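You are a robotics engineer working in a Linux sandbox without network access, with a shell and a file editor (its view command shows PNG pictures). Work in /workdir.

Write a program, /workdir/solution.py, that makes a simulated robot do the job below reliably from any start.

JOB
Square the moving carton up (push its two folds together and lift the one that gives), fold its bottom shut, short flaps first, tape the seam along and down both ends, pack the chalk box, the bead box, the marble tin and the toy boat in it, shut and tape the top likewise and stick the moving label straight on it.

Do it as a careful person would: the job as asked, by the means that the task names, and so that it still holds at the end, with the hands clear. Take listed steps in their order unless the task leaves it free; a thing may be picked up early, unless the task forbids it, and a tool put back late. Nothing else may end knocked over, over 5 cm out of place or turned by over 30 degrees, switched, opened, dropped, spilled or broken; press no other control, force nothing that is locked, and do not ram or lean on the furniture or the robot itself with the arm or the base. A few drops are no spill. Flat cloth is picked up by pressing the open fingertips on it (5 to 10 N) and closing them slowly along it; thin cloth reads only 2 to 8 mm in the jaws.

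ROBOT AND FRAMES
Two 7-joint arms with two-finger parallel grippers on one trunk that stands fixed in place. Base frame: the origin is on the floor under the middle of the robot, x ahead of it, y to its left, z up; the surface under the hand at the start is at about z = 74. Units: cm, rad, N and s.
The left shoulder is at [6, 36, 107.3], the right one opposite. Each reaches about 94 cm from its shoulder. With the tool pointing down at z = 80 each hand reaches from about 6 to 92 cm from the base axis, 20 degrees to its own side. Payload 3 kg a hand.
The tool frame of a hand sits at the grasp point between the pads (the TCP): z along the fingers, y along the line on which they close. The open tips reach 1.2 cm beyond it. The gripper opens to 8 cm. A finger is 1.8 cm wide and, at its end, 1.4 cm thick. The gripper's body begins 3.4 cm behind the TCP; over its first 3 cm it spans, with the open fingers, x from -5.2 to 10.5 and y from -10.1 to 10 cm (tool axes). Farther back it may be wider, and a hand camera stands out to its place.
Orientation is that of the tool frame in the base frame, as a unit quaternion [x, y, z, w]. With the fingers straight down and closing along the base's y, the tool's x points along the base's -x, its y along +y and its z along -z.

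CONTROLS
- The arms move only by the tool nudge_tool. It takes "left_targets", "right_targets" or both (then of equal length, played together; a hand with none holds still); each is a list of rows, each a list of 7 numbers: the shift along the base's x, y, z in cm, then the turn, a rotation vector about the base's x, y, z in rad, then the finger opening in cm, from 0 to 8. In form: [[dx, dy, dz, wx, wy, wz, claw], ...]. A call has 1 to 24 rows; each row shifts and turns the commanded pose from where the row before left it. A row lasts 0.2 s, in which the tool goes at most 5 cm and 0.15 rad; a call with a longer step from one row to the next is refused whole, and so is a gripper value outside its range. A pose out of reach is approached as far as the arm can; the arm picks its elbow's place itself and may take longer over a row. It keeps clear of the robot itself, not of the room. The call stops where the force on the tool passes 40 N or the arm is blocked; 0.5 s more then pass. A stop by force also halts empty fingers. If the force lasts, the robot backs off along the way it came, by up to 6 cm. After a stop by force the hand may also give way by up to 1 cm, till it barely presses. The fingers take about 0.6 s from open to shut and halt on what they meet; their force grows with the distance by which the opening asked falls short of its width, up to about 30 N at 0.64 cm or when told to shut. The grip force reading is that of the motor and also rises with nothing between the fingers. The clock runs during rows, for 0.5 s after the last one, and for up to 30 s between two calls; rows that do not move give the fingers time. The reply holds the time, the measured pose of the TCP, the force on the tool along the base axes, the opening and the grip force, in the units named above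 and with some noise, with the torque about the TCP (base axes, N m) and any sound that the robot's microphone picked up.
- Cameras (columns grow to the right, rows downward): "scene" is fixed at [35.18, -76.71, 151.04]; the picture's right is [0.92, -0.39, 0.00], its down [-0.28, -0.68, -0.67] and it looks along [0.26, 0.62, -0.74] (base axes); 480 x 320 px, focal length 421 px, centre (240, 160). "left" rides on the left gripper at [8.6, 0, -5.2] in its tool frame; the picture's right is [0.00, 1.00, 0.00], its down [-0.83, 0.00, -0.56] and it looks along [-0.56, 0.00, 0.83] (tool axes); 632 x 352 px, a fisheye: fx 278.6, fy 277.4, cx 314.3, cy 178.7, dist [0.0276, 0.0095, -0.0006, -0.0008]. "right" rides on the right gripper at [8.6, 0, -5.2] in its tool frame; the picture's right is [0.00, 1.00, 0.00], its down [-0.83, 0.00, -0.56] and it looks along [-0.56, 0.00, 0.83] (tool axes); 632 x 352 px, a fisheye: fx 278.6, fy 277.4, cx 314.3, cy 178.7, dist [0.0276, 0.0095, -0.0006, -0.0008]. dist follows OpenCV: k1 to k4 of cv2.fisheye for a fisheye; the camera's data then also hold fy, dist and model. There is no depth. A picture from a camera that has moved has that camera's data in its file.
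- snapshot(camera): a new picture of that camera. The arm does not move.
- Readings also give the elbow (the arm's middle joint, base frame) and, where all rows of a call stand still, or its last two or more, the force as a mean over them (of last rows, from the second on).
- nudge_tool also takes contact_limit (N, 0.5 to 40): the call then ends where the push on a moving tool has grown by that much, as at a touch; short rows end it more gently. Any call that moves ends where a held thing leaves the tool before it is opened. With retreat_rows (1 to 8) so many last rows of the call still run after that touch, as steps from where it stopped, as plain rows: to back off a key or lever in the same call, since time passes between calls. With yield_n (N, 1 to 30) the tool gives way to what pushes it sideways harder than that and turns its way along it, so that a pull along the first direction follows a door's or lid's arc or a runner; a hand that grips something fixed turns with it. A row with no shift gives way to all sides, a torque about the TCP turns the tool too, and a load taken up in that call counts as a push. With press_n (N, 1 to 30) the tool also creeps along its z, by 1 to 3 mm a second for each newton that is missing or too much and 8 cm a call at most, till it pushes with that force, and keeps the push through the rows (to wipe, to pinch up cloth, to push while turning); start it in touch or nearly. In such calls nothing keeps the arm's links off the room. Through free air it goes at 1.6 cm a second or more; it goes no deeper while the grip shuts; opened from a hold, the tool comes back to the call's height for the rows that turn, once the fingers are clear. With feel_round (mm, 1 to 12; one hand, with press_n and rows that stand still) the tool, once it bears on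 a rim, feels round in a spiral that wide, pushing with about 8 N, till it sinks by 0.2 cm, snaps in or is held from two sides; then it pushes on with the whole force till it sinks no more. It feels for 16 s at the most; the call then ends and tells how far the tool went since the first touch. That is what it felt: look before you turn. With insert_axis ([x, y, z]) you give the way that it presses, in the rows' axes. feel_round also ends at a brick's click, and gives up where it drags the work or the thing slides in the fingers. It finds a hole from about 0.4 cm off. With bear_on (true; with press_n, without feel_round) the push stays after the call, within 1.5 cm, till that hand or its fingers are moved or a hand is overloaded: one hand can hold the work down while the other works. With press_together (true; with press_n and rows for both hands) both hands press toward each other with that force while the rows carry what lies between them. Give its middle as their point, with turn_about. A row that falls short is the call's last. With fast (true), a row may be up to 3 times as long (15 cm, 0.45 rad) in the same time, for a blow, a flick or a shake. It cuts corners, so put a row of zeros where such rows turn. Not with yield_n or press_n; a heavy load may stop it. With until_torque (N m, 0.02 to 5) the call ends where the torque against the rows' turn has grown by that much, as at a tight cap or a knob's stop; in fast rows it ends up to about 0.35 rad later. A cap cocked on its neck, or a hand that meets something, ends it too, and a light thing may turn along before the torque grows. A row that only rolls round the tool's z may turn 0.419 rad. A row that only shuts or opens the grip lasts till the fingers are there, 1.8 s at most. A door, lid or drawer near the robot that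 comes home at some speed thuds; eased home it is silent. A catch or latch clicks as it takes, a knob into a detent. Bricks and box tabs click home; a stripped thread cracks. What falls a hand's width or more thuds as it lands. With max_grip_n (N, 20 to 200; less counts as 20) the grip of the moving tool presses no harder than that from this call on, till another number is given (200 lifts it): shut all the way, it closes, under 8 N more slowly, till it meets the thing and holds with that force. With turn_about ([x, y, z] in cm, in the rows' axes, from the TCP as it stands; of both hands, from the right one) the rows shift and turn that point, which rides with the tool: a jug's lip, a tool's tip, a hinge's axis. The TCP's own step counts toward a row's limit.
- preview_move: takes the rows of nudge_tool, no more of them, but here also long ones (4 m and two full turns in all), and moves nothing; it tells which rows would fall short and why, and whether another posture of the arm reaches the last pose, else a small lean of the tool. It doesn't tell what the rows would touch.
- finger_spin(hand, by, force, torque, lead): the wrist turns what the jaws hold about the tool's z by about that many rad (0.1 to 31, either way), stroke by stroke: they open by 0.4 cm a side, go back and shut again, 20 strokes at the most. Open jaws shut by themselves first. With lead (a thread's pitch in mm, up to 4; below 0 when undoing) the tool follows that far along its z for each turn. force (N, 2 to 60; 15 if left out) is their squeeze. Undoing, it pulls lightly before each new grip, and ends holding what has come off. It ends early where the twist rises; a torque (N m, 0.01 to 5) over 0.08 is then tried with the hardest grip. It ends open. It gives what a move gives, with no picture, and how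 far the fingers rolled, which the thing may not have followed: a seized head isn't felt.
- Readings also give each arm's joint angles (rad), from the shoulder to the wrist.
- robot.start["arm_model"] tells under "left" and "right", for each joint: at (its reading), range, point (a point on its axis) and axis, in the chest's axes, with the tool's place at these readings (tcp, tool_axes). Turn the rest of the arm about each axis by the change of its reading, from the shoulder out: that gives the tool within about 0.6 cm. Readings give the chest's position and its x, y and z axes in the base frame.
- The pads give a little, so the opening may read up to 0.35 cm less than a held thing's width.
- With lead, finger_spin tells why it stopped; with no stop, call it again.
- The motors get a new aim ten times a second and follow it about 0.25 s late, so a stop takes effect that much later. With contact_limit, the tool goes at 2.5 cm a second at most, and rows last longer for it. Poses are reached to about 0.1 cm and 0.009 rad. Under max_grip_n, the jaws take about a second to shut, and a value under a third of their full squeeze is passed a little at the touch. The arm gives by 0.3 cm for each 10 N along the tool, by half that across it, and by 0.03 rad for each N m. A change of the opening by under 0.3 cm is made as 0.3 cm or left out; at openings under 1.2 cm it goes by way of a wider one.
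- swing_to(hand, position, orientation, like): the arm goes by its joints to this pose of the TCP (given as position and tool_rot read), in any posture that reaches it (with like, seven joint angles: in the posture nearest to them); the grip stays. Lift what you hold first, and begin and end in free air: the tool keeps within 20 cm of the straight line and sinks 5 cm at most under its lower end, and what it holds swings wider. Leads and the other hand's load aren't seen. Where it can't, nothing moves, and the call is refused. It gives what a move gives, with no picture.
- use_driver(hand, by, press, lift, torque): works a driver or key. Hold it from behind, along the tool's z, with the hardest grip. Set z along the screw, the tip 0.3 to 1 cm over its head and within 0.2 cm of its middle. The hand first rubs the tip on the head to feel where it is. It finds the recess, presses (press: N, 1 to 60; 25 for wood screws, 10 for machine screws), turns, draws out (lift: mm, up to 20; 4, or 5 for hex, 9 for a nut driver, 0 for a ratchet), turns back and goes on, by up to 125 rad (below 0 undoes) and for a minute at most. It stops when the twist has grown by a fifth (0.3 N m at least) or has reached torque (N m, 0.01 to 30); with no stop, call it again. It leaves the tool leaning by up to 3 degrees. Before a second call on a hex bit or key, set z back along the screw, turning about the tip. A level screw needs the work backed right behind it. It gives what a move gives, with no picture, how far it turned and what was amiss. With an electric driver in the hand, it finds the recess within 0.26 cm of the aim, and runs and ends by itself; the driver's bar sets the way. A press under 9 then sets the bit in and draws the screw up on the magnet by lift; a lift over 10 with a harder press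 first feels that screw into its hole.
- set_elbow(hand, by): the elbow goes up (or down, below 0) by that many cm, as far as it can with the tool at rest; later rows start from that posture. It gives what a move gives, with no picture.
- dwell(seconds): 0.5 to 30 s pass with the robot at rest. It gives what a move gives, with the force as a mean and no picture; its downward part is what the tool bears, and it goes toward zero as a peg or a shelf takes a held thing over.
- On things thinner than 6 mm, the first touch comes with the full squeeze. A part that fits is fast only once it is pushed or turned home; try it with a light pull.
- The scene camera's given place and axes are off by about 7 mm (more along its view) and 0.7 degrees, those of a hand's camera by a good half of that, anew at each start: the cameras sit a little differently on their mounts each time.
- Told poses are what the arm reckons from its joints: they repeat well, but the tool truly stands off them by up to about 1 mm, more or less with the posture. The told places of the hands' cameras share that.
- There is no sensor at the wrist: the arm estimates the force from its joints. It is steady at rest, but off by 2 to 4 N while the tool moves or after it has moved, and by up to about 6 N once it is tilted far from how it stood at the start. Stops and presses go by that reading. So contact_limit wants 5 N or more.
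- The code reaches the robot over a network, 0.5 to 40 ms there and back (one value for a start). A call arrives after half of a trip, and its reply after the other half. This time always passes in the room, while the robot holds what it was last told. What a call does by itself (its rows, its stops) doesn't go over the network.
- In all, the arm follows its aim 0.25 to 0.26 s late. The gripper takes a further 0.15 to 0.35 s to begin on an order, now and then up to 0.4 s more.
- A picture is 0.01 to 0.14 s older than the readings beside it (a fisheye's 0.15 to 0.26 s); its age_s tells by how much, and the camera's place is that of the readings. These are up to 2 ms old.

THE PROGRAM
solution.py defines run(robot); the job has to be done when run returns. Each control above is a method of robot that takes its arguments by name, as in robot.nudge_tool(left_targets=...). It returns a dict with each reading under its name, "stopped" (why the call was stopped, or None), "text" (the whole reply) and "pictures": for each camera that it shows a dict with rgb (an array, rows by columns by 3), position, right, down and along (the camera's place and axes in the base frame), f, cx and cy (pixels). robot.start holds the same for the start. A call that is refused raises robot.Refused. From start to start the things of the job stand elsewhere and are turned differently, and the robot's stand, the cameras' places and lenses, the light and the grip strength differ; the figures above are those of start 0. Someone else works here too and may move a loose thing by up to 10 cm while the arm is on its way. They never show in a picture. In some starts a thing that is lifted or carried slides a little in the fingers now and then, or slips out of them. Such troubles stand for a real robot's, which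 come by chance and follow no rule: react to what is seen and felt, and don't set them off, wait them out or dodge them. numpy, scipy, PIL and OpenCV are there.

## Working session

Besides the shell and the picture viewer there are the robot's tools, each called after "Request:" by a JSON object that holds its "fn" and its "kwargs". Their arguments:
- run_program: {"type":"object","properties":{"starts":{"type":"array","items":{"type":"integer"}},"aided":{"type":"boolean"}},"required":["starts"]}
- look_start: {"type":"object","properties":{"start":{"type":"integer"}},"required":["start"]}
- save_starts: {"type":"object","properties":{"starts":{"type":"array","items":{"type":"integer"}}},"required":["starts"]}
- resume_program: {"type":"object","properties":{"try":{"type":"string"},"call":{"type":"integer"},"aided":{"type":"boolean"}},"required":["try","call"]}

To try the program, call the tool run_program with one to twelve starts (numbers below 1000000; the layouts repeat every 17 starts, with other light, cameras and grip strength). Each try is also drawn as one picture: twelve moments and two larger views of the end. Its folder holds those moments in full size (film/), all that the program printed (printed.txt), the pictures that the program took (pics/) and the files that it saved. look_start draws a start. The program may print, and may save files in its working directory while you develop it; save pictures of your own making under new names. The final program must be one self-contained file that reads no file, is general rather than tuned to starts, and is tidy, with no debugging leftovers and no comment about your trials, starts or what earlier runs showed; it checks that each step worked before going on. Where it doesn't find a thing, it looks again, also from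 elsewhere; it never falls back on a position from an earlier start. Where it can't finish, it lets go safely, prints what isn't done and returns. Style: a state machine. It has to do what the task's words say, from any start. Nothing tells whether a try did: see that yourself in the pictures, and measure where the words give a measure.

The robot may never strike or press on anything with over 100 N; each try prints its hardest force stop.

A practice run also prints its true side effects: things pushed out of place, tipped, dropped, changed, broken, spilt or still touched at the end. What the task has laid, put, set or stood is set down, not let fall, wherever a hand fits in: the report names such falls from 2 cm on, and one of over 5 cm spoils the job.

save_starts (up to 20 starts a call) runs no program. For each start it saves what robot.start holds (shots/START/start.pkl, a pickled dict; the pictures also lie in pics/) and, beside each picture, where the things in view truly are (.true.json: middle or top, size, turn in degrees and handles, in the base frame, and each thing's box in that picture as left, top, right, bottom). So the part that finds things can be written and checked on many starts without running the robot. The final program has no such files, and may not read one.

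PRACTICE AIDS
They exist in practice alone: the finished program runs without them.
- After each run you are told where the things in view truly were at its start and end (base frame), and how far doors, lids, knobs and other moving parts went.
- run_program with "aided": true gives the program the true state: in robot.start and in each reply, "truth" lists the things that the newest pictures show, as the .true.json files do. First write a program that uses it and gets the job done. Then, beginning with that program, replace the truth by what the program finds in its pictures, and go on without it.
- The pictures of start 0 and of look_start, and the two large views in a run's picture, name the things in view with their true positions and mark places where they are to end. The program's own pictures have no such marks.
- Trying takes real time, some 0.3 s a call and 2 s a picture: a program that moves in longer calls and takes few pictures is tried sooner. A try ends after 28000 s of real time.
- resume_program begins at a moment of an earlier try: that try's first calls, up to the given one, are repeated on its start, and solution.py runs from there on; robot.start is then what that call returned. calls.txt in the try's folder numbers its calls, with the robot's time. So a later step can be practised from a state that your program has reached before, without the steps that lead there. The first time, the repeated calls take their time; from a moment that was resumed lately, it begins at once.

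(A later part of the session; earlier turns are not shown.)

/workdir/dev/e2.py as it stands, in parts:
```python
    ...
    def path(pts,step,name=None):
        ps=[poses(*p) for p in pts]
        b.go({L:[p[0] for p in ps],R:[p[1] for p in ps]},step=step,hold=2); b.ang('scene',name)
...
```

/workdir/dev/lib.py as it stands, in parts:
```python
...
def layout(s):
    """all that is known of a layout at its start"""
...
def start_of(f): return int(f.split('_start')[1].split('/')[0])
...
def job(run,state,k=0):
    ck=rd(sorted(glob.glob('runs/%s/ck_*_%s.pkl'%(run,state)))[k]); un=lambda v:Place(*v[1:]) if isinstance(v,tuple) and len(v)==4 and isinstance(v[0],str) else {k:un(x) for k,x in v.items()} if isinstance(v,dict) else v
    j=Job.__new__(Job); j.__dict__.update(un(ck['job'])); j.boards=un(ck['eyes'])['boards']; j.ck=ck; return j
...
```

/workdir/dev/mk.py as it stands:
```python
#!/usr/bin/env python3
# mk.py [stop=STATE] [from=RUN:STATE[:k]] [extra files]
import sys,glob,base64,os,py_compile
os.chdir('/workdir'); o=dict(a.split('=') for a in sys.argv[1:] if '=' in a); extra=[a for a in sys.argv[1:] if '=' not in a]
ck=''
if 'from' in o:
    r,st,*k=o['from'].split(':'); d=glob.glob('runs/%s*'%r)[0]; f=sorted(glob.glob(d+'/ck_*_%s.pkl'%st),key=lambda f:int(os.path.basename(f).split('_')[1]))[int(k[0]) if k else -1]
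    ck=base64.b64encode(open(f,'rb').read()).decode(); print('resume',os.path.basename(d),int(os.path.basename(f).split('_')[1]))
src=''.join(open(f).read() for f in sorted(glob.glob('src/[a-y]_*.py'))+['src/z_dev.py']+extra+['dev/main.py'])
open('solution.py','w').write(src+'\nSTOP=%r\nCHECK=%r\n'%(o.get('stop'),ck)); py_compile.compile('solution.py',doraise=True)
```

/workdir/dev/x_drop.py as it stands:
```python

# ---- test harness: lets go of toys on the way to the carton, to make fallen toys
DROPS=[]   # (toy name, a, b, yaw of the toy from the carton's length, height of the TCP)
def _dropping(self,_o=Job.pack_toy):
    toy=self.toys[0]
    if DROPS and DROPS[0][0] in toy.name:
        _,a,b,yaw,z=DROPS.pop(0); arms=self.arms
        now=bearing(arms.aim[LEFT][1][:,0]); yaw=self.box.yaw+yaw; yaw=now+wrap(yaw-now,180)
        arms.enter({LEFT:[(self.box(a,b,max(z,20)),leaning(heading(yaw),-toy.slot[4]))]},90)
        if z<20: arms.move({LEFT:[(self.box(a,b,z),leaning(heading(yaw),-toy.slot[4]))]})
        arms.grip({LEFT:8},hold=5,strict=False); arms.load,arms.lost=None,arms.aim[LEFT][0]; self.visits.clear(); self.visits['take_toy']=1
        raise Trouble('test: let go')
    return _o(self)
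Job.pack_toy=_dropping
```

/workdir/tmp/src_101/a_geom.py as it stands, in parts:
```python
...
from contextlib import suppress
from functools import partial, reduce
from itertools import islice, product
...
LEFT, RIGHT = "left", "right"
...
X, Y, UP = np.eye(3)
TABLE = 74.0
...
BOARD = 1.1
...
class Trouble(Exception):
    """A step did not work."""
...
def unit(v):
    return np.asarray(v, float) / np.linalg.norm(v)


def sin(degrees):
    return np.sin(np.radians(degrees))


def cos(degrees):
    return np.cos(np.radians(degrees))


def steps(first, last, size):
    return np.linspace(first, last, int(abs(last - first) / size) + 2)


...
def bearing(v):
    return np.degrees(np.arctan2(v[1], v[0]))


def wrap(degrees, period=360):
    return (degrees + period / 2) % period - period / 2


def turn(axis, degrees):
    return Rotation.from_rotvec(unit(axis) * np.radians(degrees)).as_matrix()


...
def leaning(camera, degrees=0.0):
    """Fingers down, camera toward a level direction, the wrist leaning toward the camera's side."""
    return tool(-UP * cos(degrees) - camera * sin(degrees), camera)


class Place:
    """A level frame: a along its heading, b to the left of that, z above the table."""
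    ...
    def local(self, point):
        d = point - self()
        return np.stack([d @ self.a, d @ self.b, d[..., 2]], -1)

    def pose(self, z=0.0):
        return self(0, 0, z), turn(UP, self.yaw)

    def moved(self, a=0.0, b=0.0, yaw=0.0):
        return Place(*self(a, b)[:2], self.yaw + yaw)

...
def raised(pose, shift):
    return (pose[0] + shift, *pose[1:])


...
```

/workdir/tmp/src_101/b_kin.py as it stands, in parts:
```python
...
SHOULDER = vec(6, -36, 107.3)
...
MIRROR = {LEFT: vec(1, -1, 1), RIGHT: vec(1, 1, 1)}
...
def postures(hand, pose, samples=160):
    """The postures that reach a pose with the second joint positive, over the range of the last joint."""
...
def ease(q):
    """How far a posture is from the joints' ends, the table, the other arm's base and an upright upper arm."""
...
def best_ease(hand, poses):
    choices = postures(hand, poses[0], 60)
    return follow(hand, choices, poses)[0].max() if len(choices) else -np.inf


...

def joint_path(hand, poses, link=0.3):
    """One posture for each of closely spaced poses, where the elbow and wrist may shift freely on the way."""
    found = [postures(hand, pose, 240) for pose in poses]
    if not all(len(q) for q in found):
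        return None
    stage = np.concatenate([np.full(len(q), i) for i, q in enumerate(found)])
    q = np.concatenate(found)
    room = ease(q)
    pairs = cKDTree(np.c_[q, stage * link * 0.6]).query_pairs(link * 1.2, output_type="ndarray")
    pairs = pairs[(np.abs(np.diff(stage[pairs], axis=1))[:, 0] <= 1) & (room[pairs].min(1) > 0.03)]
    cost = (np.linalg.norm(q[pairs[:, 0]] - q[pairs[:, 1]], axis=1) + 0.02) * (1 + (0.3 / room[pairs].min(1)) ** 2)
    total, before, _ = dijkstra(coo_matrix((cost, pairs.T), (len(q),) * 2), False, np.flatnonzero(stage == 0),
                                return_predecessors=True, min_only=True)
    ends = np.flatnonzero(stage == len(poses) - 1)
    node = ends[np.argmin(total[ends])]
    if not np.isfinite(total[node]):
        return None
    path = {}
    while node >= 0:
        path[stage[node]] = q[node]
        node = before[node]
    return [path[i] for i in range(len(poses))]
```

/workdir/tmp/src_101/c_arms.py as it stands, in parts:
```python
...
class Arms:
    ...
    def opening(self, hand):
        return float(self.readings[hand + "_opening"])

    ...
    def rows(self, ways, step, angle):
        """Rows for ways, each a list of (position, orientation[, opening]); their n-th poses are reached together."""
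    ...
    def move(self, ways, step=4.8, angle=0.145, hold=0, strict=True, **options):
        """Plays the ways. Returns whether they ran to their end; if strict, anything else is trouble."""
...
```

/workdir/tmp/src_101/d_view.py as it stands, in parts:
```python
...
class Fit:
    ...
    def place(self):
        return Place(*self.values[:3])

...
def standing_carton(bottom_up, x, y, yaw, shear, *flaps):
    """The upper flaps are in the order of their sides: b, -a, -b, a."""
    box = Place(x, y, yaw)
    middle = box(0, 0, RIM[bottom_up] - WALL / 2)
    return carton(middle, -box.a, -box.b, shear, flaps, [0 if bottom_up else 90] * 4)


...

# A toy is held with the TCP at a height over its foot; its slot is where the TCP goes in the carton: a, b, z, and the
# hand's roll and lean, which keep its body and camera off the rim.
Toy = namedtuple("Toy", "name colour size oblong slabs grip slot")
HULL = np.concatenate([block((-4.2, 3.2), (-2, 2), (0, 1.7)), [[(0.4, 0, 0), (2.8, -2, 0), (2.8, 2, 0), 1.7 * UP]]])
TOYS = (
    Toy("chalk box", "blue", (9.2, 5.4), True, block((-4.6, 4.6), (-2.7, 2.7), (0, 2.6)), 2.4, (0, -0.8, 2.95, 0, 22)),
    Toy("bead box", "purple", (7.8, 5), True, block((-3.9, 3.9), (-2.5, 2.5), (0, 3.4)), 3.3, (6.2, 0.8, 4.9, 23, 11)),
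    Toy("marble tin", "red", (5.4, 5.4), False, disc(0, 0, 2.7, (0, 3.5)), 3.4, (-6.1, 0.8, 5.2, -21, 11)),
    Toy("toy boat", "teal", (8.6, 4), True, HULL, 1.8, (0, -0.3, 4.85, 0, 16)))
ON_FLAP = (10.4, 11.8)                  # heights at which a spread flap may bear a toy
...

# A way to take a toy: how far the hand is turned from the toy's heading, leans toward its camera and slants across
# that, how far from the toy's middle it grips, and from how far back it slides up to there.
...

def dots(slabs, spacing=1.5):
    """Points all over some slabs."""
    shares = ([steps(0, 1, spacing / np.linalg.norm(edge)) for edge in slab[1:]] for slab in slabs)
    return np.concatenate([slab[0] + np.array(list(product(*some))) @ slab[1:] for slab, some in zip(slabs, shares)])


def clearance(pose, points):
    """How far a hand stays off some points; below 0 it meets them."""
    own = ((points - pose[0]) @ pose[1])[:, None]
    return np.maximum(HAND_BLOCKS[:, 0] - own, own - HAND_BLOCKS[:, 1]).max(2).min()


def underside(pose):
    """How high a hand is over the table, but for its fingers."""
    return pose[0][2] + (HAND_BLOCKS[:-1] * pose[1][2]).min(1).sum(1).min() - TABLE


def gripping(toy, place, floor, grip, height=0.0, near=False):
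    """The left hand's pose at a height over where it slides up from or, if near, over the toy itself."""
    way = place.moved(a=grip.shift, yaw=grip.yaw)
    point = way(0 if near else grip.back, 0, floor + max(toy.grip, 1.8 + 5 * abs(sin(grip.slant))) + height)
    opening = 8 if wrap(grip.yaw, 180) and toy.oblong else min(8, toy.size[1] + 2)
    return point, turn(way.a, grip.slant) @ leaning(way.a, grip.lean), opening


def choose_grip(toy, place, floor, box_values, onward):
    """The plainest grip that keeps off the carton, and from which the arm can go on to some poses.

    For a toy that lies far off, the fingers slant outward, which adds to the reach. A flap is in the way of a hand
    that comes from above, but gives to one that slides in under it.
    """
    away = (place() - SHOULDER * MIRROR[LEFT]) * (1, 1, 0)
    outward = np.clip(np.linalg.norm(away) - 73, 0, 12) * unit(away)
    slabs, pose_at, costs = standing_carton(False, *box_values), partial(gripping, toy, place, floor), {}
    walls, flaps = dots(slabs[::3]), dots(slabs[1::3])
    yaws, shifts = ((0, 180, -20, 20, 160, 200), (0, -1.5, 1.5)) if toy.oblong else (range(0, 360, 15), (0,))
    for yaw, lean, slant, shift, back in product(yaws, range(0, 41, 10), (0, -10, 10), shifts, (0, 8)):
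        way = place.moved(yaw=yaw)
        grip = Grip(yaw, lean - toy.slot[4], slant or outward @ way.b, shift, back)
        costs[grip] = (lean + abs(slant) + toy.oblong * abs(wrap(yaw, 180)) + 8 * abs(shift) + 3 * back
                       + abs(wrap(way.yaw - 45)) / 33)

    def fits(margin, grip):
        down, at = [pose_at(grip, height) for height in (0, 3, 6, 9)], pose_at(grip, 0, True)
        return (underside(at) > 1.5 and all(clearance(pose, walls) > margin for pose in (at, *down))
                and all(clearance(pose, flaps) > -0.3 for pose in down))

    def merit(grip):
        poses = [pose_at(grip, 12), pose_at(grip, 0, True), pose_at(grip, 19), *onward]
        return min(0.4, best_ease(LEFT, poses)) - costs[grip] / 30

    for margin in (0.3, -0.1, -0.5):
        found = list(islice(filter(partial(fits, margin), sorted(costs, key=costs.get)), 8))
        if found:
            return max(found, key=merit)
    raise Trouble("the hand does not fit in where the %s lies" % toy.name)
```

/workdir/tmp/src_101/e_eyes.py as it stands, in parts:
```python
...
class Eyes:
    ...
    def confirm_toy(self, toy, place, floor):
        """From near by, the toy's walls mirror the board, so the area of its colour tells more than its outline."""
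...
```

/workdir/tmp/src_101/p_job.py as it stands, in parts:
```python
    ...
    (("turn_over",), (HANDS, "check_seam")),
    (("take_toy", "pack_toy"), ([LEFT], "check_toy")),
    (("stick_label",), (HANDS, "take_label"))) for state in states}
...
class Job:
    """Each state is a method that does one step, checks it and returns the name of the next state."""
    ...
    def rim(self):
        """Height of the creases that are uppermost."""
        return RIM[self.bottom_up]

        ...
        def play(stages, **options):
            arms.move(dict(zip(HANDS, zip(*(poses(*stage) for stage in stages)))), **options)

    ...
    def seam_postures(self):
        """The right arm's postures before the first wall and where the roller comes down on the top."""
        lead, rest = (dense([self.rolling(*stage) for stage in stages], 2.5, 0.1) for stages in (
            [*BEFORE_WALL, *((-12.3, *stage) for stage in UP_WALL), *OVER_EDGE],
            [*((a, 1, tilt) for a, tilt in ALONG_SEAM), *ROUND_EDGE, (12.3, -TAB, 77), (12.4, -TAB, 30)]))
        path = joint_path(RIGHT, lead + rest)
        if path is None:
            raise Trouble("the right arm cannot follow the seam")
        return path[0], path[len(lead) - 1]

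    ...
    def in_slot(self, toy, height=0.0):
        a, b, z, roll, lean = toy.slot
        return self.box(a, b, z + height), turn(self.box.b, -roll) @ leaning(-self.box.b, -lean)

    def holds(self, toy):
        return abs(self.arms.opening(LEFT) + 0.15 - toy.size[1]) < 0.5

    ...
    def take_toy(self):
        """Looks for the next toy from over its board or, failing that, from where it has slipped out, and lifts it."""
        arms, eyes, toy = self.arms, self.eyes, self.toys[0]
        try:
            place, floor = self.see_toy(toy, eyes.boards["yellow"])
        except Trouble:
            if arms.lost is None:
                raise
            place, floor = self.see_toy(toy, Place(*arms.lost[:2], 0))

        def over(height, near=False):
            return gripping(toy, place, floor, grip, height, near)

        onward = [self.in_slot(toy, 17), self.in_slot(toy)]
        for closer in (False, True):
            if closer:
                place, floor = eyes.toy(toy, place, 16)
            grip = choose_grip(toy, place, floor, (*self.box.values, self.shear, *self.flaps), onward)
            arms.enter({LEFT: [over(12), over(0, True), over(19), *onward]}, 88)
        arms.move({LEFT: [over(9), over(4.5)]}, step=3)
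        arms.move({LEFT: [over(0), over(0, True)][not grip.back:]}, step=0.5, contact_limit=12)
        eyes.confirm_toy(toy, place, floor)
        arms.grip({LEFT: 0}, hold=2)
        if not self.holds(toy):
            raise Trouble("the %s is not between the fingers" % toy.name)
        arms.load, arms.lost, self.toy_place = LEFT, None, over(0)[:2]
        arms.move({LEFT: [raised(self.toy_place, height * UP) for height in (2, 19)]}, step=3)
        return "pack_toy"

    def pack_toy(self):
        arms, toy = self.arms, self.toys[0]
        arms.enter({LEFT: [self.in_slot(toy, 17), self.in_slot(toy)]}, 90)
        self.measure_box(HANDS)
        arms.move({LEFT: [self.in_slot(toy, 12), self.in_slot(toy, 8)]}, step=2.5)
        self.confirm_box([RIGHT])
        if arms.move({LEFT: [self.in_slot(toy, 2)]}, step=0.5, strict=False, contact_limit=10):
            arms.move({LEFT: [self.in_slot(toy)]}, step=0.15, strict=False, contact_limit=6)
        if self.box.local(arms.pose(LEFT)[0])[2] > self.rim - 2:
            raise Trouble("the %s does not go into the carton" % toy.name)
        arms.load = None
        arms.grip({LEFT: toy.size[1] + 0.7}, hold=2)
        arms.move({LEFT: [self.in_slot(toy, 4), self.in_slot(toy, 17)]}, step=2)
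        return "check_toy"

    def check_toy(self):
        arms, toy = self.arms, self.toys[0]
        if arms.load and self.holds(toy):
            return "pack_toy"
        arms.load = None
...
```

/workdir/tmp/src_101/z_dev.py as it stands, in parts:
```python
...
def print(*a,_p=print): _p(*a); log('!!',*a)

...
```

```bash
cd /workdir && cat > tmp/e.py <<'EOF'
def sub(f,a,b):
    s=open(f).read(); assert s.count(a)==1,(f,a,s.count(a)); open(f,'w').write(s.replace(a,b))
V='src/d_view.py'; J='src/p_job.py'
sub(V,'''# A toy is held with the TCP at a height over its foot; its slot is where the TCP goes in the carton: a, b, z, and the
# hand's roll and lean, which keep its body and camera off the rim.
Toy = namedtuple("Toy", "name colour size oblong slabs grip slot")''','''# A toy that is not round fits between the open jaws when they are turned from it by up to its play. It is held with the
# TCP at a height over its foot; its slot is where the TCP goes in the carton: a, b, z, and the hand's roll and lean,
# which keep its body and camera off the rim.
Toy = namedtuple("Toy", "name colour size play slabs grip slot")''')
sub(V,'(9.2, 5.4), True,','(9.2, 5.4), 28,'); sub(V,'(7.8, 5), True,','(7.8, 5), 32,'); sub(V,'(5.4, 5.4), False,','(5.4, 5.4), 0,'); sub(V,'(8.6, 4), True,','(8.6, 4), 40,')
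s=open(V).read(); a=s.index('# A way to take a toy'); b=s.index('def dots(')
s=s[:a]+'''# A way to take a toy: how far the hand is turned from the toy's heading, whether that leaves the jaws askew, how far it
# leans toward its camera and slants across that, how far from the toy's middle it grips, and from how far back it
# slides up to there. It slides at a height over the grip that clears the board or, with the jaws askew, the toy.
Grip = namedtuple("Grip", "yaw askew lean slant shift back")
SLIDE = {False: 1.2, True: 2.6}


'''+s[b:]
a=s.index('def gripping(')
s=s[:a]+'''def gripping(toy, place, floor, grip, height=0.0, near=False):
    """The left hand's pose at a height over where it slides up from or, if near, over the toy itself."""
    way = place.moved(a=grip.shift, yaw=grip.yaw)
    point = way(0 if near else grip.back, 0, floor + max(toy.grip, 1.8 + 5 * abs(sin(grip.slant))) + height)
    return point, turn(way.a, grip.slant) @ leaning(way.a, grip.lean), 8 if grip.askew else min(8, toy.size[1] + 2)


def choose_grip(toy, place, floor, box_values, onward):
    """The plainest grip that keeps off the carton, and from which the arm can go on to some poses.

    For a toy that lies far off, the fingers slant outward, which adds to the reach. A flap is in the way of a hand
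    that comes from above, but gives to one that slides in under it.
    """
    away = (place() - SHOULDER * MIRROR[LEFT]) * (1, 1, 0)
    outward = np.clip(np.linalg.norm(away) - 73, 0, 12) * unit(away)
    slabs, pose_at, costs = standing_carton(False, *box_values), partial(gripping, toy, place, floor), {}
    walls, flaps = dots(slabs[::3]), dots(slabs[1::3])
    yaws = np.add.outer((0, 180), toy.play * steps(-1, 1, 0.5)).flat if toy.play else range(0, 360, 15)
    shifts = (0, -1.5, 1.5) if toy.play else (0,)
    for yaw, lean, slant, shift, back in product(yaws, range(0, 41, 10), (0, -10, 10), shifts, (0, 7, 14)):
        way, askew = place.moved(yaw=yaw), abs(wrap(yaw, 180)) * bool(toy.play)
        grip = Grip(yaw, bool(askew), lean - toy.slot[4], slant or outward @ way.b, shift, back)
        costs[grip] = (lean + abs(slant) + 40 * grip.askew + askew + 8 * abs(shift) + 3 * back
                       + abs(wrap(way.yaw - 45)) / 33)

    @cache
    def room(grip):
        """How far the hand stays off the walls and, where it slides, off the flaps."""
        down = [pose_at(grip, SLIDE[grip.askew] + height) for height in (0, 3, 6, 9)]
        near = [pose_at(grip, height, True) for height in (0, SLIDE[grip.askew])]
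        if underside(near[0]) < 1.5 or any(clearance(pose, flaps) < -0.3 for pose in down):
            return -np.inf, -np.inf
        return min(clearance(pose, walls) for pose in near + down), min(clearance(pose, flaps) for pose in near)

    def merit(grip):
        poses = [pose_at(grip, 12), pose_at(grip, 0, True), pose_at(grip, 19), *onward]
        return min(0.4, best_ease(LEFT, poses)) - costs[grip] / 30

    for least in ((0.3, -0.3), (0.3, -1.5), (-0.1, -2.2), (-0.1, -9), (-0.6, -9)):
        found = list(islice((grip for grip in sorted(costs, key=costs.get) if np.greater(room(grip), least).all()), 8))
        if found:
            return max(found, key=merit)
    raise Trouble("the hand does not fit in where the %s lies" % toy.name)
'''
open(V,'w').write(s)
sub('src/a_geom.py','import partial, reduce','import cache, partial, reduce')
s=open(J).read(); a=s.index('        arms.move({LEFT: [over(9), over(4.5)]}, step=3)'); b=s.index('    def pack_toy(')
s=s[:a]+'''        arms.move({LEFT: [over(9), over(4.5)]}, step=3)
        arms.move({LEFT: [over(SLIDE[grip.askew]), over(SLIDE[grip.askew], True), over(1.2, True)]}, step=0.5,
                  contact_limit=12)
        if not arms.move({LEFT: [over(0, True)]}, step=0.15, strict=False, contact_limit=8):
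            arms.move({LEFT: [raised(arms.pose(LEFT), 0.1 * UP)]})
        eyes.confirm_toy(toy, place, floor)
        arms.grip({LEFT: 0}, hold=2)
        if grip.askew and toy.size[1] + 0.3 < arms.opening(LEFT) < 7.7:
            return "turn_toy"
        if not self.holds(toy):
            raise Trouble("the %s is not between the fingers" % toy.name)
        arms.load, arms.lost, self.toy_place = LEFT, None, over(0)[:2]
        arms.move({LEFT: [pose[:2] for pose in (over(2, True), over(2), over(19))]}, step=3)
        return "pack_toy"

    def turn_toy(self):
        """Draws a toy that is held askew away from the carton and turns it, which makes room for a square grip."""
        arms, (point, axes) = self.arms, self.arms.aim[LEFT]
        a, b, _ = self.box.local(point)
        outward = unit(point - self.box(np.clip(a, -11, 11), np.clip(b, -7.5, 7.5), point[2] - TABLE))
        turned = point + 4 * outward, turn(UP, wrap(bearing(outward) - bearing(axes[:, 0]), 180)) @ axes
        arms.lost = turned[0]
        arms.move({LEFT: [raised(pose, 1.4 * UP) for pose in ((point, axes), turned)]}, step=0.5, contact_limit=15)
        arms.move({LEFT: [turned]}, step=0.15, strict=False, contact_limit=6)
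        arms.grip({LEFT: 8}, hold=2)
        arms.move({LEFT: [raised(turned, out * outward + up * UP) for out, up in ((0, 3), (6, 5), (6, 19))]}, step=2)
        return "take_toy"

'''+s[b:]
s=s.replace('("take_toy", "pack_toy")','("take_toy", "turn_toy", "pack_toy")')
s=s.replace('path = joint_path(RIGHT, lead + rest)','path = joint_path(RIGHT, lead + rest, 0.3) or joint_path(RIGHT, lead + rest, 0.5)')
open(J,'w').write(s)
sub('src/b_kin.py','def joint_path(hand, poses, link=0.3):\n    """One posture for each of closely spaced poses, where the elbow and wrist may shift freely on the way."""','def joint_path(hand, poses, link):\n    """One posture for each of closely spaced poses, where the elbow and wrist may shift in steps up to link long."""')
EOF
python3 tmp/e.py; python3 --version; sed -n 50,150p src/a_geom.py
cat > tmp/cov.py <<'EOF'
exec(open('/workdir/dev/lib.py').read())
import time
box=Place(58,-8,120); bv=(*box.values,92,-63,-63,-63,-63); j=Job.__new__(Job); j.box=box
slabs=standing_carton(False,*bv); walls,flaps=dots(slabs[::3]),dots(slabs[1::3])
r=np.random.default_rng(int(sys.argv[1])); rows=[]
for i in range(45):
    toy=TOYS[r.integers(4)]; d=r.uniform(5,17)
    s=r.uniform(-7,18)
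    # along the left end wall, round the far corner, along the far wall
    if s<7.5: a,b=11.35+d,-s
    elif s<14: t=(s-7.5)/6.5*90; a,b=11.35+d*cos(t),-7.85-d*sin(t)
    else: a,b=11.35-(s-14)*2,-7.85-d
    p=Place(*box(a,b)[:2],box.yaw+90+r.normal()*30)
    t=time.process_time()
    try:
        g=choose_grip(toy,p,0,bv,[j.in_slot(toy,17),j.in_slot(toy)]); near=[gripping(toy,p,0,g,h,True) for h in (0,SLIDE[g.askew])]
        out='%s wall %.1f flap %.1f ease %.2f'%(np.array(g),min(clearance(q,walls) for q in near),min(clearance(q,flaps) for q in near),best_ease(LEFT,[gripping(toy,p,0,g,12),near[0]]))
    except Trouble: out='NONE'
    rows.append((d,'%-10s d %4.1f s %5.1f yaw %4.0f %.1fs %s'%(toy.name,d,s,wrap(p.yaw-box.yaw,180),time.process_time()-t,out)))
for d,l in sorted(rows): print(l)
EOF
time OMP_NUM_THREADS=1 python3 tmp/cov.py 1
```

```text
Python 3.13.15


def steps(first, last, size):
    return np.linspace(first, last, int(abs(last - first) / size) + 2)


def heading(degrees):
    return vec(cos(degrees), sin(degrees), 0)


def bearing(v):
    return np.degrees(np.arctan2(v[1], v[0]))


def wrap(degrees, period=360):
    return (degrees + period / 2) % period - period / 2


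def turn(axis, degrees):
    return Rotation.from_rotvec(unit(axis) * np.radians(degrees)).as_matrix()


def tool(fingers, camera):
    """Orientation of a hand whose fingers point one way and whose camera stands out the other way."""
    z = unit(fingers)
    x = unit(camera - z * np.dot(camera, z))
    return np.column_stack([x, np.cross(z, x), z])


def leaning(camera, degrees=0.0):
    """Fingers down, camera toward a level direction, the wrist leaning toward the camera's side."""
    return tool(-UP * cos(degrees) - camera * sin(degrees), camera)


class Place:
    """A level frame: a along its heading, b to the left of that, z above the table."""

    def __init__(self, x, y, yaw):
        self.x, self.y, self.yaw = float(x), float(y), float(yaw)
        self.values = self.x, self.y, self.yaw
        self.a, self.b = heading(yaw), heading(yaw + 90)

    def __call__(self, a=0.0, b=0.0, z=0.0):
        return vec(self.x, self.y, TABLE + z) + a * self.a + b * self.b

    def local(self, point):
        d = point - self()
        return np.stack([d @ self.a, d @ self.b, d[..., 2]], -1)

    def pose(self, z=0.0):
        return self(0, 0, z), turn(UP, self.yaw)

    def moved(self, a=0.0, b=0.0, yaw=0.0):
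        return Place(*self(a, b)[:2], self.yaw + yaw)

    def near(self, other, distance, angle):
        return np.hypot(self.x - other.x, self.y - other.y) < distance and abs(wrap(self.yaw - other.yaw)) < angle

    def covers(self, other, half_a, half_b):
        return (np.abs(self.local(other())[:2]) < (half_a, half_b)).all()

    def facing(self, yaw, period=180):
        """The same place with the one of its equivalent headings that is nearest to yaw."""
        return Place(self.x, self.y, yaw + wrap(self.yaw - yaw, period))


def compose(outer, inner):
    return outer[0] + outer[1] @ inner[0], outer[1] @ inner[1]


def inverse(pose):
    return -pose[1].T @ pose[0], pose[1].T


def raised(pose, shift):
    return (pose[0] + shift, *pose[1:])


def withdrawn(pose, distance):
    return raised(pose, -distance * pose[1][:, 2])


def leg(first, second):
    """The shift and the rotation vector from one pose to another."""
    return np.r_[second[0] - first[0], Rotation.from_matrix(second[1] @ first[1].T).as_rotvec()]


def advanced(pose, by):
    return pose[0] + by[:3], Rotation.from_rotvec(by[3:6]).as_matrix() @ pose[1]


def pieces(by, step, angle):
    return max(1, int(np.ceil(max(np.linalg.norm(by[:3]) / step, np.linalg.norm(by[3:]) / angle) - 1e-6)))


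def dense(poses, step, angle):
    out = [poses[0][:2]]
    for first, second in zip(poses, poses[1:]):
        by = leg(first, second)
        n = pieces(by, step, angle)
        out += [advanced(first, by * i / n) for i in range(1, n + 1)]
toy boat   d  5.5 s   6.2 yaw   41 2.2s [-40.    1.   24.    0.    1.5   7. ] wall 2.8 flap -0.1 ease 0.43
toy boat   d  5.7 s   9.0 yaw   53 2.5s [220.   1.  24.   0.   0.   7.] wall 0.7 flap -1.2 ease 0.66
toy boat   d  5.8 s  13.6 yaw   71 2.4s [188.    1.   24.    0.   -1.5   7. ] wall 2.7 flap -0.2 ease 0.63
chalk box  d  7.4 s   0.1 yaw   65 2.0s [-28.    1.   18.    0.    1.5   7. ] wall 1.6 flap -1.3 ease 0.23
bead box   d  7.4 s  -0.4 yaw  -90 2.3s [-32.   1.  29.  10.   0.   7.] wall 0.1 flap -2.3 ease 0.23
bead box   d  7.9 s  -0.6 yaw   69 2.6s [-32.   1.  29.   0.   0.   7.] wall 1.7 flap -1.3 ease 0.35
toy boat   d  7.9 s  12.2 yaw   41 2.6s [220.   1.  24.   0.   0.   7.] wall 2.8 flap 0.1 ease 0.71
chalk box  d  8.1 s  14.0 yaw   87 1.4s [185.6   1.   18.    0.    0.    7. ] wall 3.6 flap -0.2 ease 0.69
toy boat   d  8.3 s  -6.8 yaw  -82 2.3s [-24.   1.  24.   0.   0.   7.] wall 0.7 flap -0.3 ease -0.05
marble tin d  8.7 s   3.6 yaw   74 0.9s [285.   0.  29.   0.   0.   0.] wall 4.6 flap 0.7 ease 0.45
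chalk box  d  8.8 s   7.4 yaw  -74 1.7s [185.6   1.   18.    0.    0.    7. ] wall 0.9 flap -0.3 ease 0.64
bead box   d  9.4 s   4.2 yaw  -14 0.6s [173.6   1.   29.    0.    0.    0. ] wall 4.0 flap -0.0 ease 0.48
toy boat   d  9.5 s   0.9 yaw  -76 2.5s [220.    1.   24.    0.   -1.5   7. ] wall 2.8 flap 0.3 ease 0.50
bead box   d  9.5 s   3.5 yaw  -76 2.5s [212.    1.   29.    0.   -1.5   0. ] wall 3.3 flap 0.0 ease 0.57
marble tin d  9.8 s  -6.9 yaw   82 0.7s [285.   0.  19.   0.   0.   0.] wall 5.0 flap 0.8 ease 0.43
toy boat   d  9.8 s   0.4 yaw   58 1.7s [-24.    1.   24.    0.    1.5   0. ] wall 3.4 flap 0.6 ease 0.49
chalk box  d 10.1 s  -4.4 yaw   86 2.5s [-28.    1.   18.   10.    1.5   7. ] wall 2.5 flap -0.3 ease 0.26
chalk box  d 10.4 s  -3.6 yaw   81 2.7s [-28.    1.   18.    0.    1.5   7. ] wall 2.7 flap 0.1 ease 0.29
toy boat   d 10.8 s  15.4 yaw   66 0.4s [188.    1.    4.    0.   -1.5   0. ] wall 5.2 flap 0.8 ease 0.61
chalk box  d 10.8 s  17.5 yaw    9 1.9s [208.    1.   18.    0.   -1.5   7. ] wall 1.5 flap -1.4 ease -inf
marble tin d 10.9 s  -1.7 yaw   88 0.5s [270.   0.   9.   0.   0.   0.] wall 5.3 flap 0.7 ease 0.55
chalk box  d 11.1 s  12.6 yaw   77 0.4s [ -5.6   1.  -22.    0.    0.    0. ] wall 3.1 flap 1.4 ease 0.68
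marble tin d 11.1 s  11.8 yaw   75 0.3s [210.   0. -11.   0.   0.   0.] wall 4.0 flap -0.3 ease 0.71
toy boat   d 11.3 s  -3.3 yaw   55 0.7s [-8.   1.   4.  10.   1.5  0. ] wall 3.9 flap -0.1 ease 0.50
bead box   d 11.5 s   1.2 yaw   85 2.7s [-32.    1.   29.  -10.    1.5   7. ] wall 2.2 flap -0.2 ease 0.28
bead box   d 11.5 s  -2.1 yaw   45 0.6s [-6.4  1.  -1.  10.   1.5  0. ] wall 4.4 flap -0.3 ease 0.56
bead box   d 11.6 s  -6.3 yaw  -89 1.1s [160.8   1.  -11.  -10.    1.5   0. ] wall 2.0 flap -0.0 ease 0.40
marble tin d 12.0 s  14.0 yaw   44 0.3s [240.   0.  -1.   0.   0.   0.] wall 6.4 flap 0.7 ease 0.70
chalk box  d 12.1 s  -6.4 yaw  -63 2.2s [ 28.   1. -22.  10.   0.   0.] wall 3.7 flap 0.3 ease 0.29
chalk box  d 12.5 s  12.4 yaw  -29 0.3s [174.4   1.  -12.    0.    0.    0. ] wall 3.4 flap 0.0 ease 0.72
marble tin d 12.7 s  13.1 yaw   41 0.2s [240.   0. -11.   0.   0.   0.] wall 5.9 flap -0.3 ease 0.64
marble tin d 13.2 s  12.7 yaw   65 0.3s [225.   0. -11.   0.   0.   0.] wall 6.5 flap 0.6 ease 0.69
bead box   d 13.7 s   6.5 yaw   77 0.6s [148.   1. -11. -10.   0.   0.] wall 4.0 flap -0.0 ease 0.59
toy boat   d 13.7 s   9.3 yaw   70 0.3s [188.   1. -16.   0.   0.   0.] wall 2.9 flap 0.1 ease 0.52
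toy boat   d 13.8 s  -2.3 yaw   78 0.7s [156.    1.  -16.    0.    1.5   0. ] wall 3.6 flap 0.0 ease 0.40
toy boat   d 14.2 s  10.4 yaw  -89 0.3s [188.   1. -16.   0.   0.   0.] wall 4.4 flap 0.3 ease 0.63
toy boat   d 14.5 s  12.0 yaw   65 0.3s [ -8.   1. -16.   0.   0.   0.] wall 3.9 flap 0.6 ease 0.70
toy boat   d 14.6 s  -2.2 yaw  -64 0.3s [ 24.   1. -16.  10.   0.   0.] wall 4.5 flap 0.6 ease 0.15
bead box   d 14.9 s  15.1 yaw   77 0.2s [186.4   1.  -11.    0.    0.    0. ] wall 7.0 flap 1.2 ease 0.69
bead box   d 15.0 s   0.0 yaw   76 0.3s [173.6   1.  -11.  -10.    0.    0. ] wall 4.0 flap 0.0 ease 0.43
chalk box  d 15.3 s  14.9 yaw   53 0.3s [  5.6   1.  -22.    0.    0.    0. ] wall 4.4 flap 0.3 ease 0.41
bead box   d 15.4 s   8.8 yaw  -70 0.3s [173.6   1.  -11.    0.    0.    0. ] wall 4.3 flap 1.8 ease 0.74
toy boat   d 16.0 s  10.2 yaw  -90 0.2s [188.   1. -16.   0.   0.   0.] wall 5.6 flap 2.0 ease 0.68
bead box   d 16.4 s  -3.4 yaw   51 0.2s [173.6   1.  -11.    0.    0.    0. ] wall 4.7 flap 0.4 ease 0.37
marble tin d 16.6 s   5.9 yaw  -26 0.3s [150.   0. -11.   0.   0.   0.] wall 4.3 flap 0.3 ease 0.60
real	0m53.824s
user	0m52.841s
sys	0m0.147s
```

```bash
cd /workdir && cat > tmp/e.py <<'EOF'
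def sub(f,a,b):
    s=open(f).read(); assert s.count(a)==1,(f,a,s.count(a)); open(f,'w').write(s.replace(a,b))
V='src/d_view.py'
s=open(V).read(); a=s.index('    yaws = np.add.outer('); b=s.index('    @cache')
s=s[:a]+'''    offers = [(0, 0), (0, -1.5), (0, 1.5), *((share * toy.play, 0) for share in (-0.5, 0.5, -1, 1))]
    for (askew, shift), yaw, lean, slant, back in product(offers if toy.play else offers[:1],
                                                          range(0, 360, 180 if toy.play else 15), range(0, 41, 10),
                                                          (0, -10, 10), (0, 7, 14)):
        way = place.moved(yaw=yaw + askew)
        grip = Grip(yaw + askew, bool(askew), lean - toy.slot[4], slant or outward @ way.b, shift, back)
        costs[grip] = (lean + abs(slant) + 40 * grip.askew + abs(askew) + 8 * abs(shift) + 3 * back
                       + abs(wrap(way.yaw - 45)) / 33)

'''+s[b:]
open(V,'w').write(s)
sub(V,'''        if underside(near[0]) < 1.5 or any(clearance(pose, flaps) < -0.3 for pose in down):
            return -np.inf, -np.inf
''','''        if (underside(near[0]) < 1.5 or any(clearance(pose, flaps) < -0.3 for pose in down)
                or not len(postures(LEFT, down[0], 60))):
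            return -np.inf, -np.inf
''')
EOF
python3 tmp/e.py; time OMP_NUM_THREADS=1 python3 tmp/cov.py 1 &
cat > tmp/plain.py <<'EOF'
exec(open('/workdir/dev/lib.py').read())
import re,time
old={}; exec(''.join(open(f).read() for f in sorted(glob.glob('/workdir/tmp/src_101/[a-y]_*.py'))),old)
for s in range(17):
    T=layout(s); d=sorted(glob.glob('runs/084_start*')+glob.glob('runs/08[0-3]_start*')+glob.glob('runs/07*_start*'))
    d=[r for r in d if start_of(r)%17==s and glob.glob(r+'/ck_*take_toy.pkl')]
    if not d: print(s,'no run'); continue
    j=job(os.path.basename(d[-1]),'take_toy'); out=[]
    for toy,ot in zip(TOYS,old['TOYS']):
        t=T[toy.name]; p=Place(*t['centre'][:2],t['yaw']); bv=(*j.box.values,j.shear,*j.flaps); on=[j.in_slot(toy,17),j.in_slot(toy)]
        g=choose_grip(toy,p,BOARD,bv,on); o=old['choose_grip'](ot,old['Place'](*p.values),BOARD,bv,on)
        out.append('same' if np.allclose([g.yaw,*g[2:]],o) and not g.askew else '%s<-%s'%(np.array(g),np.array(o)))
    print(s,out)
EOF
OMP_NUM_THREADS=1 python3 tmp/plain.py > tmp/plain.txt 2>&1; wait; cat tmp/plain.txt
```

```text
toy boat   d  5.5 s   6.2 yaw   41 1.0s [-40.   1.  24.   0.   0.   7.] wall 1.9 flap -0.9 ease 0.42
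toy boat   d  5.7 s   9.0 yaw   53 0.9s [220.   1.  24.   0.   0.   7.] wall 0.7 flap -1.2 ease 0.66
toy boat   d  5.8 s  13.6 yaw   71 0.9s [180.    0.   24.    0.   -1.5   7. ] wall 2.0 flap -0.2 ease 0.57
chalk box  d  7.4 s   0.1 yaw   65 1.0s [-28   1   8 -10   0   7] wall -0.0 flap -2.0 ease 0.49
bead box   d  7.4 s  -0.4 yaw  -90 0.9s [-32   1  29  10   0   7] wall 0.1 flap -2.3 ease 0.23
bead box   d  7.9 s  -0.6 yaw   69 1.1s [-32.   1.  29.   0.   0.   7.] wall 1.7 flap -1.3 ease 0.35
toy boat   d  7.9 s  12.2 yaw   41 0.9s [220.   1.  24.   0.   0.   7.] wall 2.8 flap 0.1 ease 0.71
chalk box  d  8.1 s  14.0 yaw   87 0.5s [180.   0.  18.   0.   0.   7.] wall 3.3 flap 0.3 ease 0.69
toy boat   d  8.3 s  -6.8 yaw  -82 0.9s [-40.   1.  24.   0.   0.   7.] wall 2.0 flap -0.0 ease 0.19
marble tin d  8.7 s   3.6 yaw   74 1.0s [285.   0.  29.   0.   0.   0.] wall 4.6 flap 0.7 ease 0.45
chalk box  d  8.8 s   7.4 yaw  -74 0.8s [180   0  18 -10   0   7] wall 0.7 flap 0.0 ease 0.59
bead box   d  9.4 s   4.2 yaw  -14 0.4s [180.   0.  29.   0.   0.   0.] wall 4.4 flap 0.7 ease 0.45
toy boat   d  9.5 s   0.9 yaw  -76 1.0s [200.   1.  24.   0.   0.   7.] wall 0.4 flap -1.3 ease 0.55
bead box   d  9.5 s   3.5 yaw  -76 1.2s [212.   1.  29.   0.   0.   7.] wall 2.3 flap -0.2 ease 0.57
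marble tin d  9.8 s  -6.9 yaw   82 0.6s [285.   0.  19.   0.   0.   0.] wall 5.0 flap 0.8 ease 0.43
toy boat   d  9.8 s   0.4 yaw   58 1.3s [-40   1  24 -10   0   0] wall 3.9 flap 0.3 ease 0.50
chalk box  d 10.1 s  -4.4 yaw   86 1.1s [ 0.   0.  18.  10.   1.5  7. ] wall 0.8 flap -1.2 ease 0.04
chalk box  d 10.4 s  -3.6 yaw   81 1.4s [ 0.  0. 18.  0.  0.  7.] wall 0.5 flap -1.3 ease 0.05
toy boat   d 10.8 s  15.4 yaw   66 0.4s [180.    0.    4.    0.   -1.5   0. ] wall 4.7 flap 0.3 ease 0.63
chalk box  d 10.8 s  17.5 yaw    9 0.8s [  0   0 -12  10   0  14] wall 1.1 flap -1.7 ease 0.41
marble tin d 10.9 s  -1.7 yaw   88 0.5s [270.   0.   9.   0.   0.   0.] wall 5.3 flap 0.7 ease 0.55
chalk box  d 11.1 s  12.6 yaw   77 0.3s [  0.   0. -22.   0.   0.   0.] wall 2.1 flap 1.2 ease 0.67
marble tin d 11.1 s  11.8 yaw   75 0.3s [210.   0. -11.   0.   0.   0.] wall 4.0 flap -0.3 ease 0.71
toy boat   d 11.3 s  -3.3 yaw   55 0.6s [0.  0.  4.  0.  1.5 7. ] wall 2.3 flap -0.1 ease 0.35
bead box   d 11.5 s   1.2 yaw   85 1.3s [-32   1   9 -10   0   7] wall 1.3 flap -1.4 ease 0.44
bead box   d 11.5 s  -2.1 yaw   45 0.5s [0.  0.  9.  0.  1.5 0. ] wall 3.9 flap 0.4 ease 0.49
bead box   d 11.6 s  -6.3 yaw  -89 0.8s [ 0.   0.  29.   0.   1.5  0. ] wall 1.6 flap 0.9 ease -0.03
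marble tin d 12.0 s  14.0 yaw   44 0.3s [240.   0.  -1.   0.   0.   0.] wall 6.4 flap 0.7 ease 0.70
chalk box  d 12.1 s  -6.4 yaw  -63 1.2s [ 28   1 -22  10   0   0] wall 3.7 flap 0.3 ease 0.29
chalk box  d 12.5 s  12.4 yaw  -29 0.2s [180.   0. -12.   0.   0.   0.] wall 3.5 flap -0.1 ease 0.69
marble tin d 12.7 s  13.1 yaw   41 0.3s [240.   0. -11.   0.   0.   0.] wall 5.9 flap -0.3 ease 0.64
marble tin d 13.2 s  12.7 yaw   65 0.2s [225.   0. -11.   0.   0.   0.] wall 6.5 flap 0.6 ease 0.69
bead box   d 13.7 s   6.5 yaw   77 0.9s [180.    0.   29.    0.   -1.5   7. ] wall 2.7 flap 0.2 ease 0.73
toy boat   d 13.7 s   9.3 yaw   70 0.2s [  0.   0. -16.   0.   0.   0.] wall 3.3 flap 1.6 ease 0.70
toy boat   d 13.8 s  -2.3 yaw   78 0.5s [  0   0  -6 -10   0   7] wall 1.5 flap -0.2 ease 0.48
toy boat   d 14.2 s  10.4 yaw  -89 0.2s [180.   0. -16.   0.   0.   0.] wall 3.6 flap 0.8 ease 0.67
toy boat   d 14.5 s  12.0 yaw   65 0.3s [  0.   0. -16.   0.   0.   0.] wall 5.2 flap 1.8 ease 0.71
toy boat   d 14.6 s  -2.2 yaw  -64 0.3s [180.   0. -16.   0.   0.   7.] wall 2.7 flap -0.1 ease 0.51
bead box   d 14.9 s  15.1 yaw   77 0.2s [180.   0. -11.   0.   0.   0.] wall 6.4 flap 1.0 ease 0.70
bead box   d 15.0 s   0.0 yaw   76 0.4s [180.    0.  -11.  -10.    1.5   0. ] wall 4.5 flap 0.2 ease 0.38
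chalk box  d 15.3 s  14.9 yaw   53 0.3s [  0.   0. -22.   0.   0.   0.] wall 4.5 flap 0.6 ease 0.38
bead box   d 15.4 s   8.8 yaw  -70 0.2s [180.   0. -11.   0.   0.   0.] wall 5.0 flap 1.4 ease 0.72
toy boat   d 16.0 s  10.2 yaw  -90 0.2s [180.   0. -16.   0.   0.   0.] wall 4.9 flap 2.5 ease 0.51
bead box   d 16.4 s  -3.4 yaw   51 0.3s [180.   0. -11.   0.   0.   0.] wall 4.9 flap 0.8 ease 0.37
marble tin d 16.6 s   5.9 yaw  -26 0.2s [150.   0. -11.   0.   0.   0.] wall 4.3 flap 0.3 ease 0.60
0 ['same', 'same', 'same', 'same']
1 ['same', 'same', 'same', 'same']
2 ['same', 'same', 'same', 'same']
3 ['same', 'same', 'same', 'same']
4 ['same', 'same', 'same', 'same']
5 ['same', 'same', 'same', 'same']
6 ['same', 'same', 'same', 'same']
7 ['same', 'same', 'same', 'same']
8 no run
9 ['same', 'same', 'same', 'same']
10 ['same', 'same', 'same', 'same']
11 ['same', 'same', 'same', 'same']
12 ['same', 'same', 'same', 'same']
13 ['same', 'same', 'same', 'same']
14 ['same', 'same', 'same', 'same']
15 ['same', 'same', 'same', 'same']
16 ['same', 'same', 'same', 'same']
real	0m30.519s
user	0m29.646s
sys	0m0.081s
```

```bash
cd /workdir && cat > tmp/e.py <<'EOF'
V='src/d_view.py'
s=open(V).read(); a=s.index('    @cache'); b=s.index('    def merit(')
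s=s[:a]+'''    @cache
    def room(grip):
        """How far the hand stays off the walls and, where it slides, off the flaps, and the arm's ease there."""
        down = [pose_at(grip, SLIDE[grip.askew] + height) for height in (0, 3, 6, 9)]
        near = [pose_at(grip, height, True) for height in (0, SLIDE[grip.askew])]
        if underside(near[0]) < 1.5 or any(clearance(pose, flaps) < -0.3 for pose in down):
            return -np.inf
        return (min(clearance(pose, walls) for pose in near + down), min(clearance(pose, flaps) for pose in near),
                min(ease(postures(LEFT, pose, 60)).max(initial=-1) for pose in (down[-1], near[0])))

'''+s[b:]
s=s.replace('((0.3, -0.3), (0.3, -1.5), (-0.1, -2.2), (-0.1, -9), (-0.6, -9))','((0.3, -0.3, 0.2), (0.3, -1.5, 0.2), (-0.1, -2.2, 0.1), (-0.1, -9, 0.1), (-0.6, -9, 0))')
open(V,'w').write(s)
EOF
python3 tmp/e.py; OMP_NUM_THREADS=1 python3 tmp/cov.py 1 | awk '$NF<0.25 || /NONE/' &
sed -i "s#sorted(glob.glob('runs/084_start\*')+#sorted(glob.glob('runs/09[0-4]_start*')+glob.glob('runs/084_start*')+#" tmp/plain.py; OMP_NUM_THREADS=1 python3 tmp/plain.py | grep -v "'same', 'same', 'same', 'same'"; wait
grep -n "" runs/101_start1079/calls.txt | sed -n 386,396p; python3 dev/mkck.py 101_start1079 391 check_toy 1; ls runs/101_start1079/*.pkl
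```

```text
bead box   d  7.4 s  -0.4 yaw  -90 0.6s [-32   1  29  10   0   7] wall 0.1 flap -2.3 ease 0.23
toy boat   d  8.3 s  -6.8 yaw  -82 0.9s [-40.   1.  14.   0.   0.   7.] wall 1.4 flap -1.1 ease 0.23
chalk box  d 10.4 s  -3.6 yaw   81 0.9s [-14.   1.  18. -10.   0.   7.] wall 0.3 flap -1.3 ease 0.17
8 no run
386:386 478.2 s snapshot
387:387 479.8 s nudge_tool
388:388 481.7 s nudge_tool
389:389 481.7 s preview_move
390:390 483.5 s nudge_tool
391:391 485.1 s nudge_tool
392:392 485.1 s preview_move
393:393 486.4 s nudge_tool
394:394 486.4 s snapshot
395:395 486.5 s preview_move
396:396 486.6 s preview_move
[ 61.8  -8.9 118.9  91.2 -61.1 -60.7 -60.4 -61.8] 0.7696793002915452
(74.7263764176873, 29.421006762201674, 86.8850006158064)
runs/101_start1079/ck_391_check_toy.pkl
```

```bash
cd /workdir && cat > tmp/p8.py <<'EOF'
exec(open('/workdir/dev/lib.py').read())
old={}; exec(''.join(open(f).read() for f in sorted(glob.glob('/workdir/tmp/src_101/[a-y]_*.py'))),old)
T=layout(8); j=job('101_start1079','check_toy')
for toy,ot in zip(TOYS,old['TOYS']):
    t=T[toy.name]; p=Place(*t['centre'][:2],t['yaw']); bv=(*j.box.values,j.shear,*j.flaps); on=[j.in_slot(toy,17),j.in_slot(toy)]
    g=choose_grip(toy,p,BOARD,bv,on); o=old['choose_grip'](ot,old['Place'](*p.values),BOARD,bv,on); print(p.values,np.array(g),np.array(o),[ease(postures(LEFT,gripping(toy,p,BOARD,g,h),60)).max()*100 for h in(0,10)])
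toy=TOYS[3]; p=Place(71.3-.7,6+.7,-43); print(np.array(choose_grip(toy,p,0,bv,on)))
EOF
python3 tmp/p8.py; cat > tmp/x.py <<'EOF'
DROPS[:]=[('chalk',21.4,0,88,20),('bead',21,-2,78,20),('tin',17.5,-11.5,0,20),('boat',7.9,-16.8,19,20)]
EOF
python3 dev/mk.py from=082_start340:take_toy:0 stop=check_open dev/x_drop.py tmp/x.py
```

```text
(83.8, 19.6, 84.0) [  0.    0.  -22.   -6.5   0.    0. ] [  0.  -22.   -6.5   0.    0. ] [np.float64(43.739578017091226), np.float64(57.404949571257724)]
(76.2, 41.1, 84.0) [  0.   0. -11.   0.   0.   0.] [  0. -11.   0.   0.   0.] [np.float64(79.91345395937302), np.float64(78.9730291860623)]
(76.1, 30.9, -3.0) [ 45.   0. -11.   0.   0.   0.] [ 45. -11.   0.   0.   0.] [np.float64(77.15206481033789), np.float64(73.23206890703315)]
(84.9, 35.2, 83.0) [  0.    0.  -16.   -5.9   0.    0. ] [  0.  -16.   -5.9   0.    0. ] [np.float64(56.90962938850219), np.float64(74.5860441607535)]
[140.   1.  24.   0.   0.   7.]
resume 082_start340 284
```

Request:
{"fn": "resume_program", "kwargs": {"try": "082_start340", "call": 284, "aided": true}}

```text
start 340: the program ran to its end; ended at 595 s after 241 calls; force stops 0; side effects: bead box on the floor; bead box was dropped, not set down; picture: runs/102_start340/film.png
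truly, at the start (base frame, cm): moving carton middle [61.4, -2.2, 74.2], turned -95.0 degrees; chalk box middle [51.8, 17.0, 76.4], turned -4.0 degrees; moving carton inside top [56.9, -1.8, 81.8], turned -95.0 degrees; bead box middle [72.9, 25.5, 76.8], turned -4.0 degrees; marble tin middle [62.6, 25.2, 76.8], turned -91.0 degrees; toy boat middle [67.3, 16.5, 77.0], turned -5.0 degrees; moving label middle [68.9, -52.4, 82.6], turned -91.0 degrees; moving carton back wall middle [60.0, -17.2, 75.1], turned to 178.0 degrees (shut 90.0, open 0.0); moving carton right wall middle [59.6, -20.7, 74.4], turned to 2.0 degrees (shut 90.0, open 0.0); moving carton back top flap middle [68.8, -18.0, 75.1], turned to 0.0 degrees (shut 90.0, open 0.0); red tape gun middle [62.2, -35.9, 78.0], turned -1.0 degrees; moving carton back bottom flap middle [51.1, -16.3, 75.1], turned to 0.0 degrees (shut 90.0, open 0.0); moving carton right bottom flap middle [51.2, -19.9, 74.4], turned to -0.0 degrees (shut 90.0, open 0.0); moving carton front top flap middle [70.2, -3.1, 74.2], turned to 0.0 degrees (shut 90.0, open 0.0); small yellow play board middle [61.4, 26.6, 74.5], turned -91.0 degrees; moving carton left wall middle [61.7, 1.3, 74.8], turned to 2.0 degrees (shut 90.0, open 0.0)
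truly, at the end (base frame, cm): moving carton middle [61.1, -9.3, 79.2], turned -45.0 degrees; chalk box middle [56.7, -14.2, 75.7], turned 45.0 degrees; moving carton inside top [55.7, -14.8, 74.8], turned -45.0 degrees; bead box middle [11.8, 26.5, 3.4], turned -17.0 degrees; marble tin middle [62.9, 27.1, 76.8], turned -92.0 degrees; toy boat middle [68.4, 18.8, 77.0], turned -9.0 degrees; moving label middle [68.9, -52.4, 82.6], turned -91.0 degrees; moving carton back top flap middle [48.3, -23.0, 86.1], turned to -63.8 degrees (shut 90.0, open 0.0); moving carton front top flap middle [63.5, -7.0, 86.1], turned to -61.4 degrees (shut 90.0, open 0.0); moving carton right top flap middle [66.3, -25.1, 85.8], turned to -60.6 degrees (shut 90.0, open 0.0); moving carton left top flap middle [45.5, -4.8, 85.7], turned to -63.2 degrees (shut 90.0, open 0.0); moving carton back wall middle [50.7, -20.6, 79.3], turned to 92.3 degrees (shut 90.0, open 0.0); moving carton left wall middle [48.0, -7.1, 79.3], turned to 87.7 degrees (shut 90.0, open 0.0); moving carton right wall middle [63.8, -22.9, 79.3], turned to 87.7 degrees (shut 90.0, open 0.0); red tape gun middle [62.1, -35.9, 78.0], turned -1.0 degrees; moving carton back bottom flap middle [53.4, -17.9, 74.2], turned to 89.8 degrees (shut 90.0, open 0.0)
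truly, parts that move: moving carton back wall turns from 90 (shut) to 0 (open) degrees: 178 at the start, 92.3 to 178 on the way, 92.3 at the end; moving carton right wall turns from 90 (shut) to 0 (open) degrees: 2 at the start, 2 to 87.7 on the way, 87.7 at the end; moving carton back top flap turns from 90 (shut) to 0 (open) degrees: 0 at the start, -64.2 to 0 on the way, -63.8 at the end; moving carton back bottom flap turns from 90 (shut) to 0 (open) degrees: 0 at the start, 0 to 89.8 on the way, 89.8 at the end; moving carton right bottom flap turns from 90 (shut) to 0 (open) degrees: -0 at the start, -0 to 89.7 on the way, 89.7 at the end; moving carton front top flap turns from 90 (shut) to 0 (open) degrees: 0 at the start, -63 to 0 on the way, -61.4 at the end; moving carton left wall turns from 90 (shut) to 0 (open) degrees: 2 at the start, 2 to 87.7 on the way, 87.7 at the end; moving carton left top flap turns from 90 (shut) to 0 (open) degrees: -63.2 at the start, -63.9 to -62.4 on the way, -63.2 at the end
In pack_toy: test: let go
In pack_toy: test: let go
In take_toy: the bead box is not in view
In take_toy: the bead box is not in view
In take_toy: the bead box is not in view
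In take_toy: the bead box is not in view
In take_toy: the bead box is not in view
Not done: packing the bead box, packing the marble tin, packing the toy boat, shutting and taping the top, sticking the label on
```

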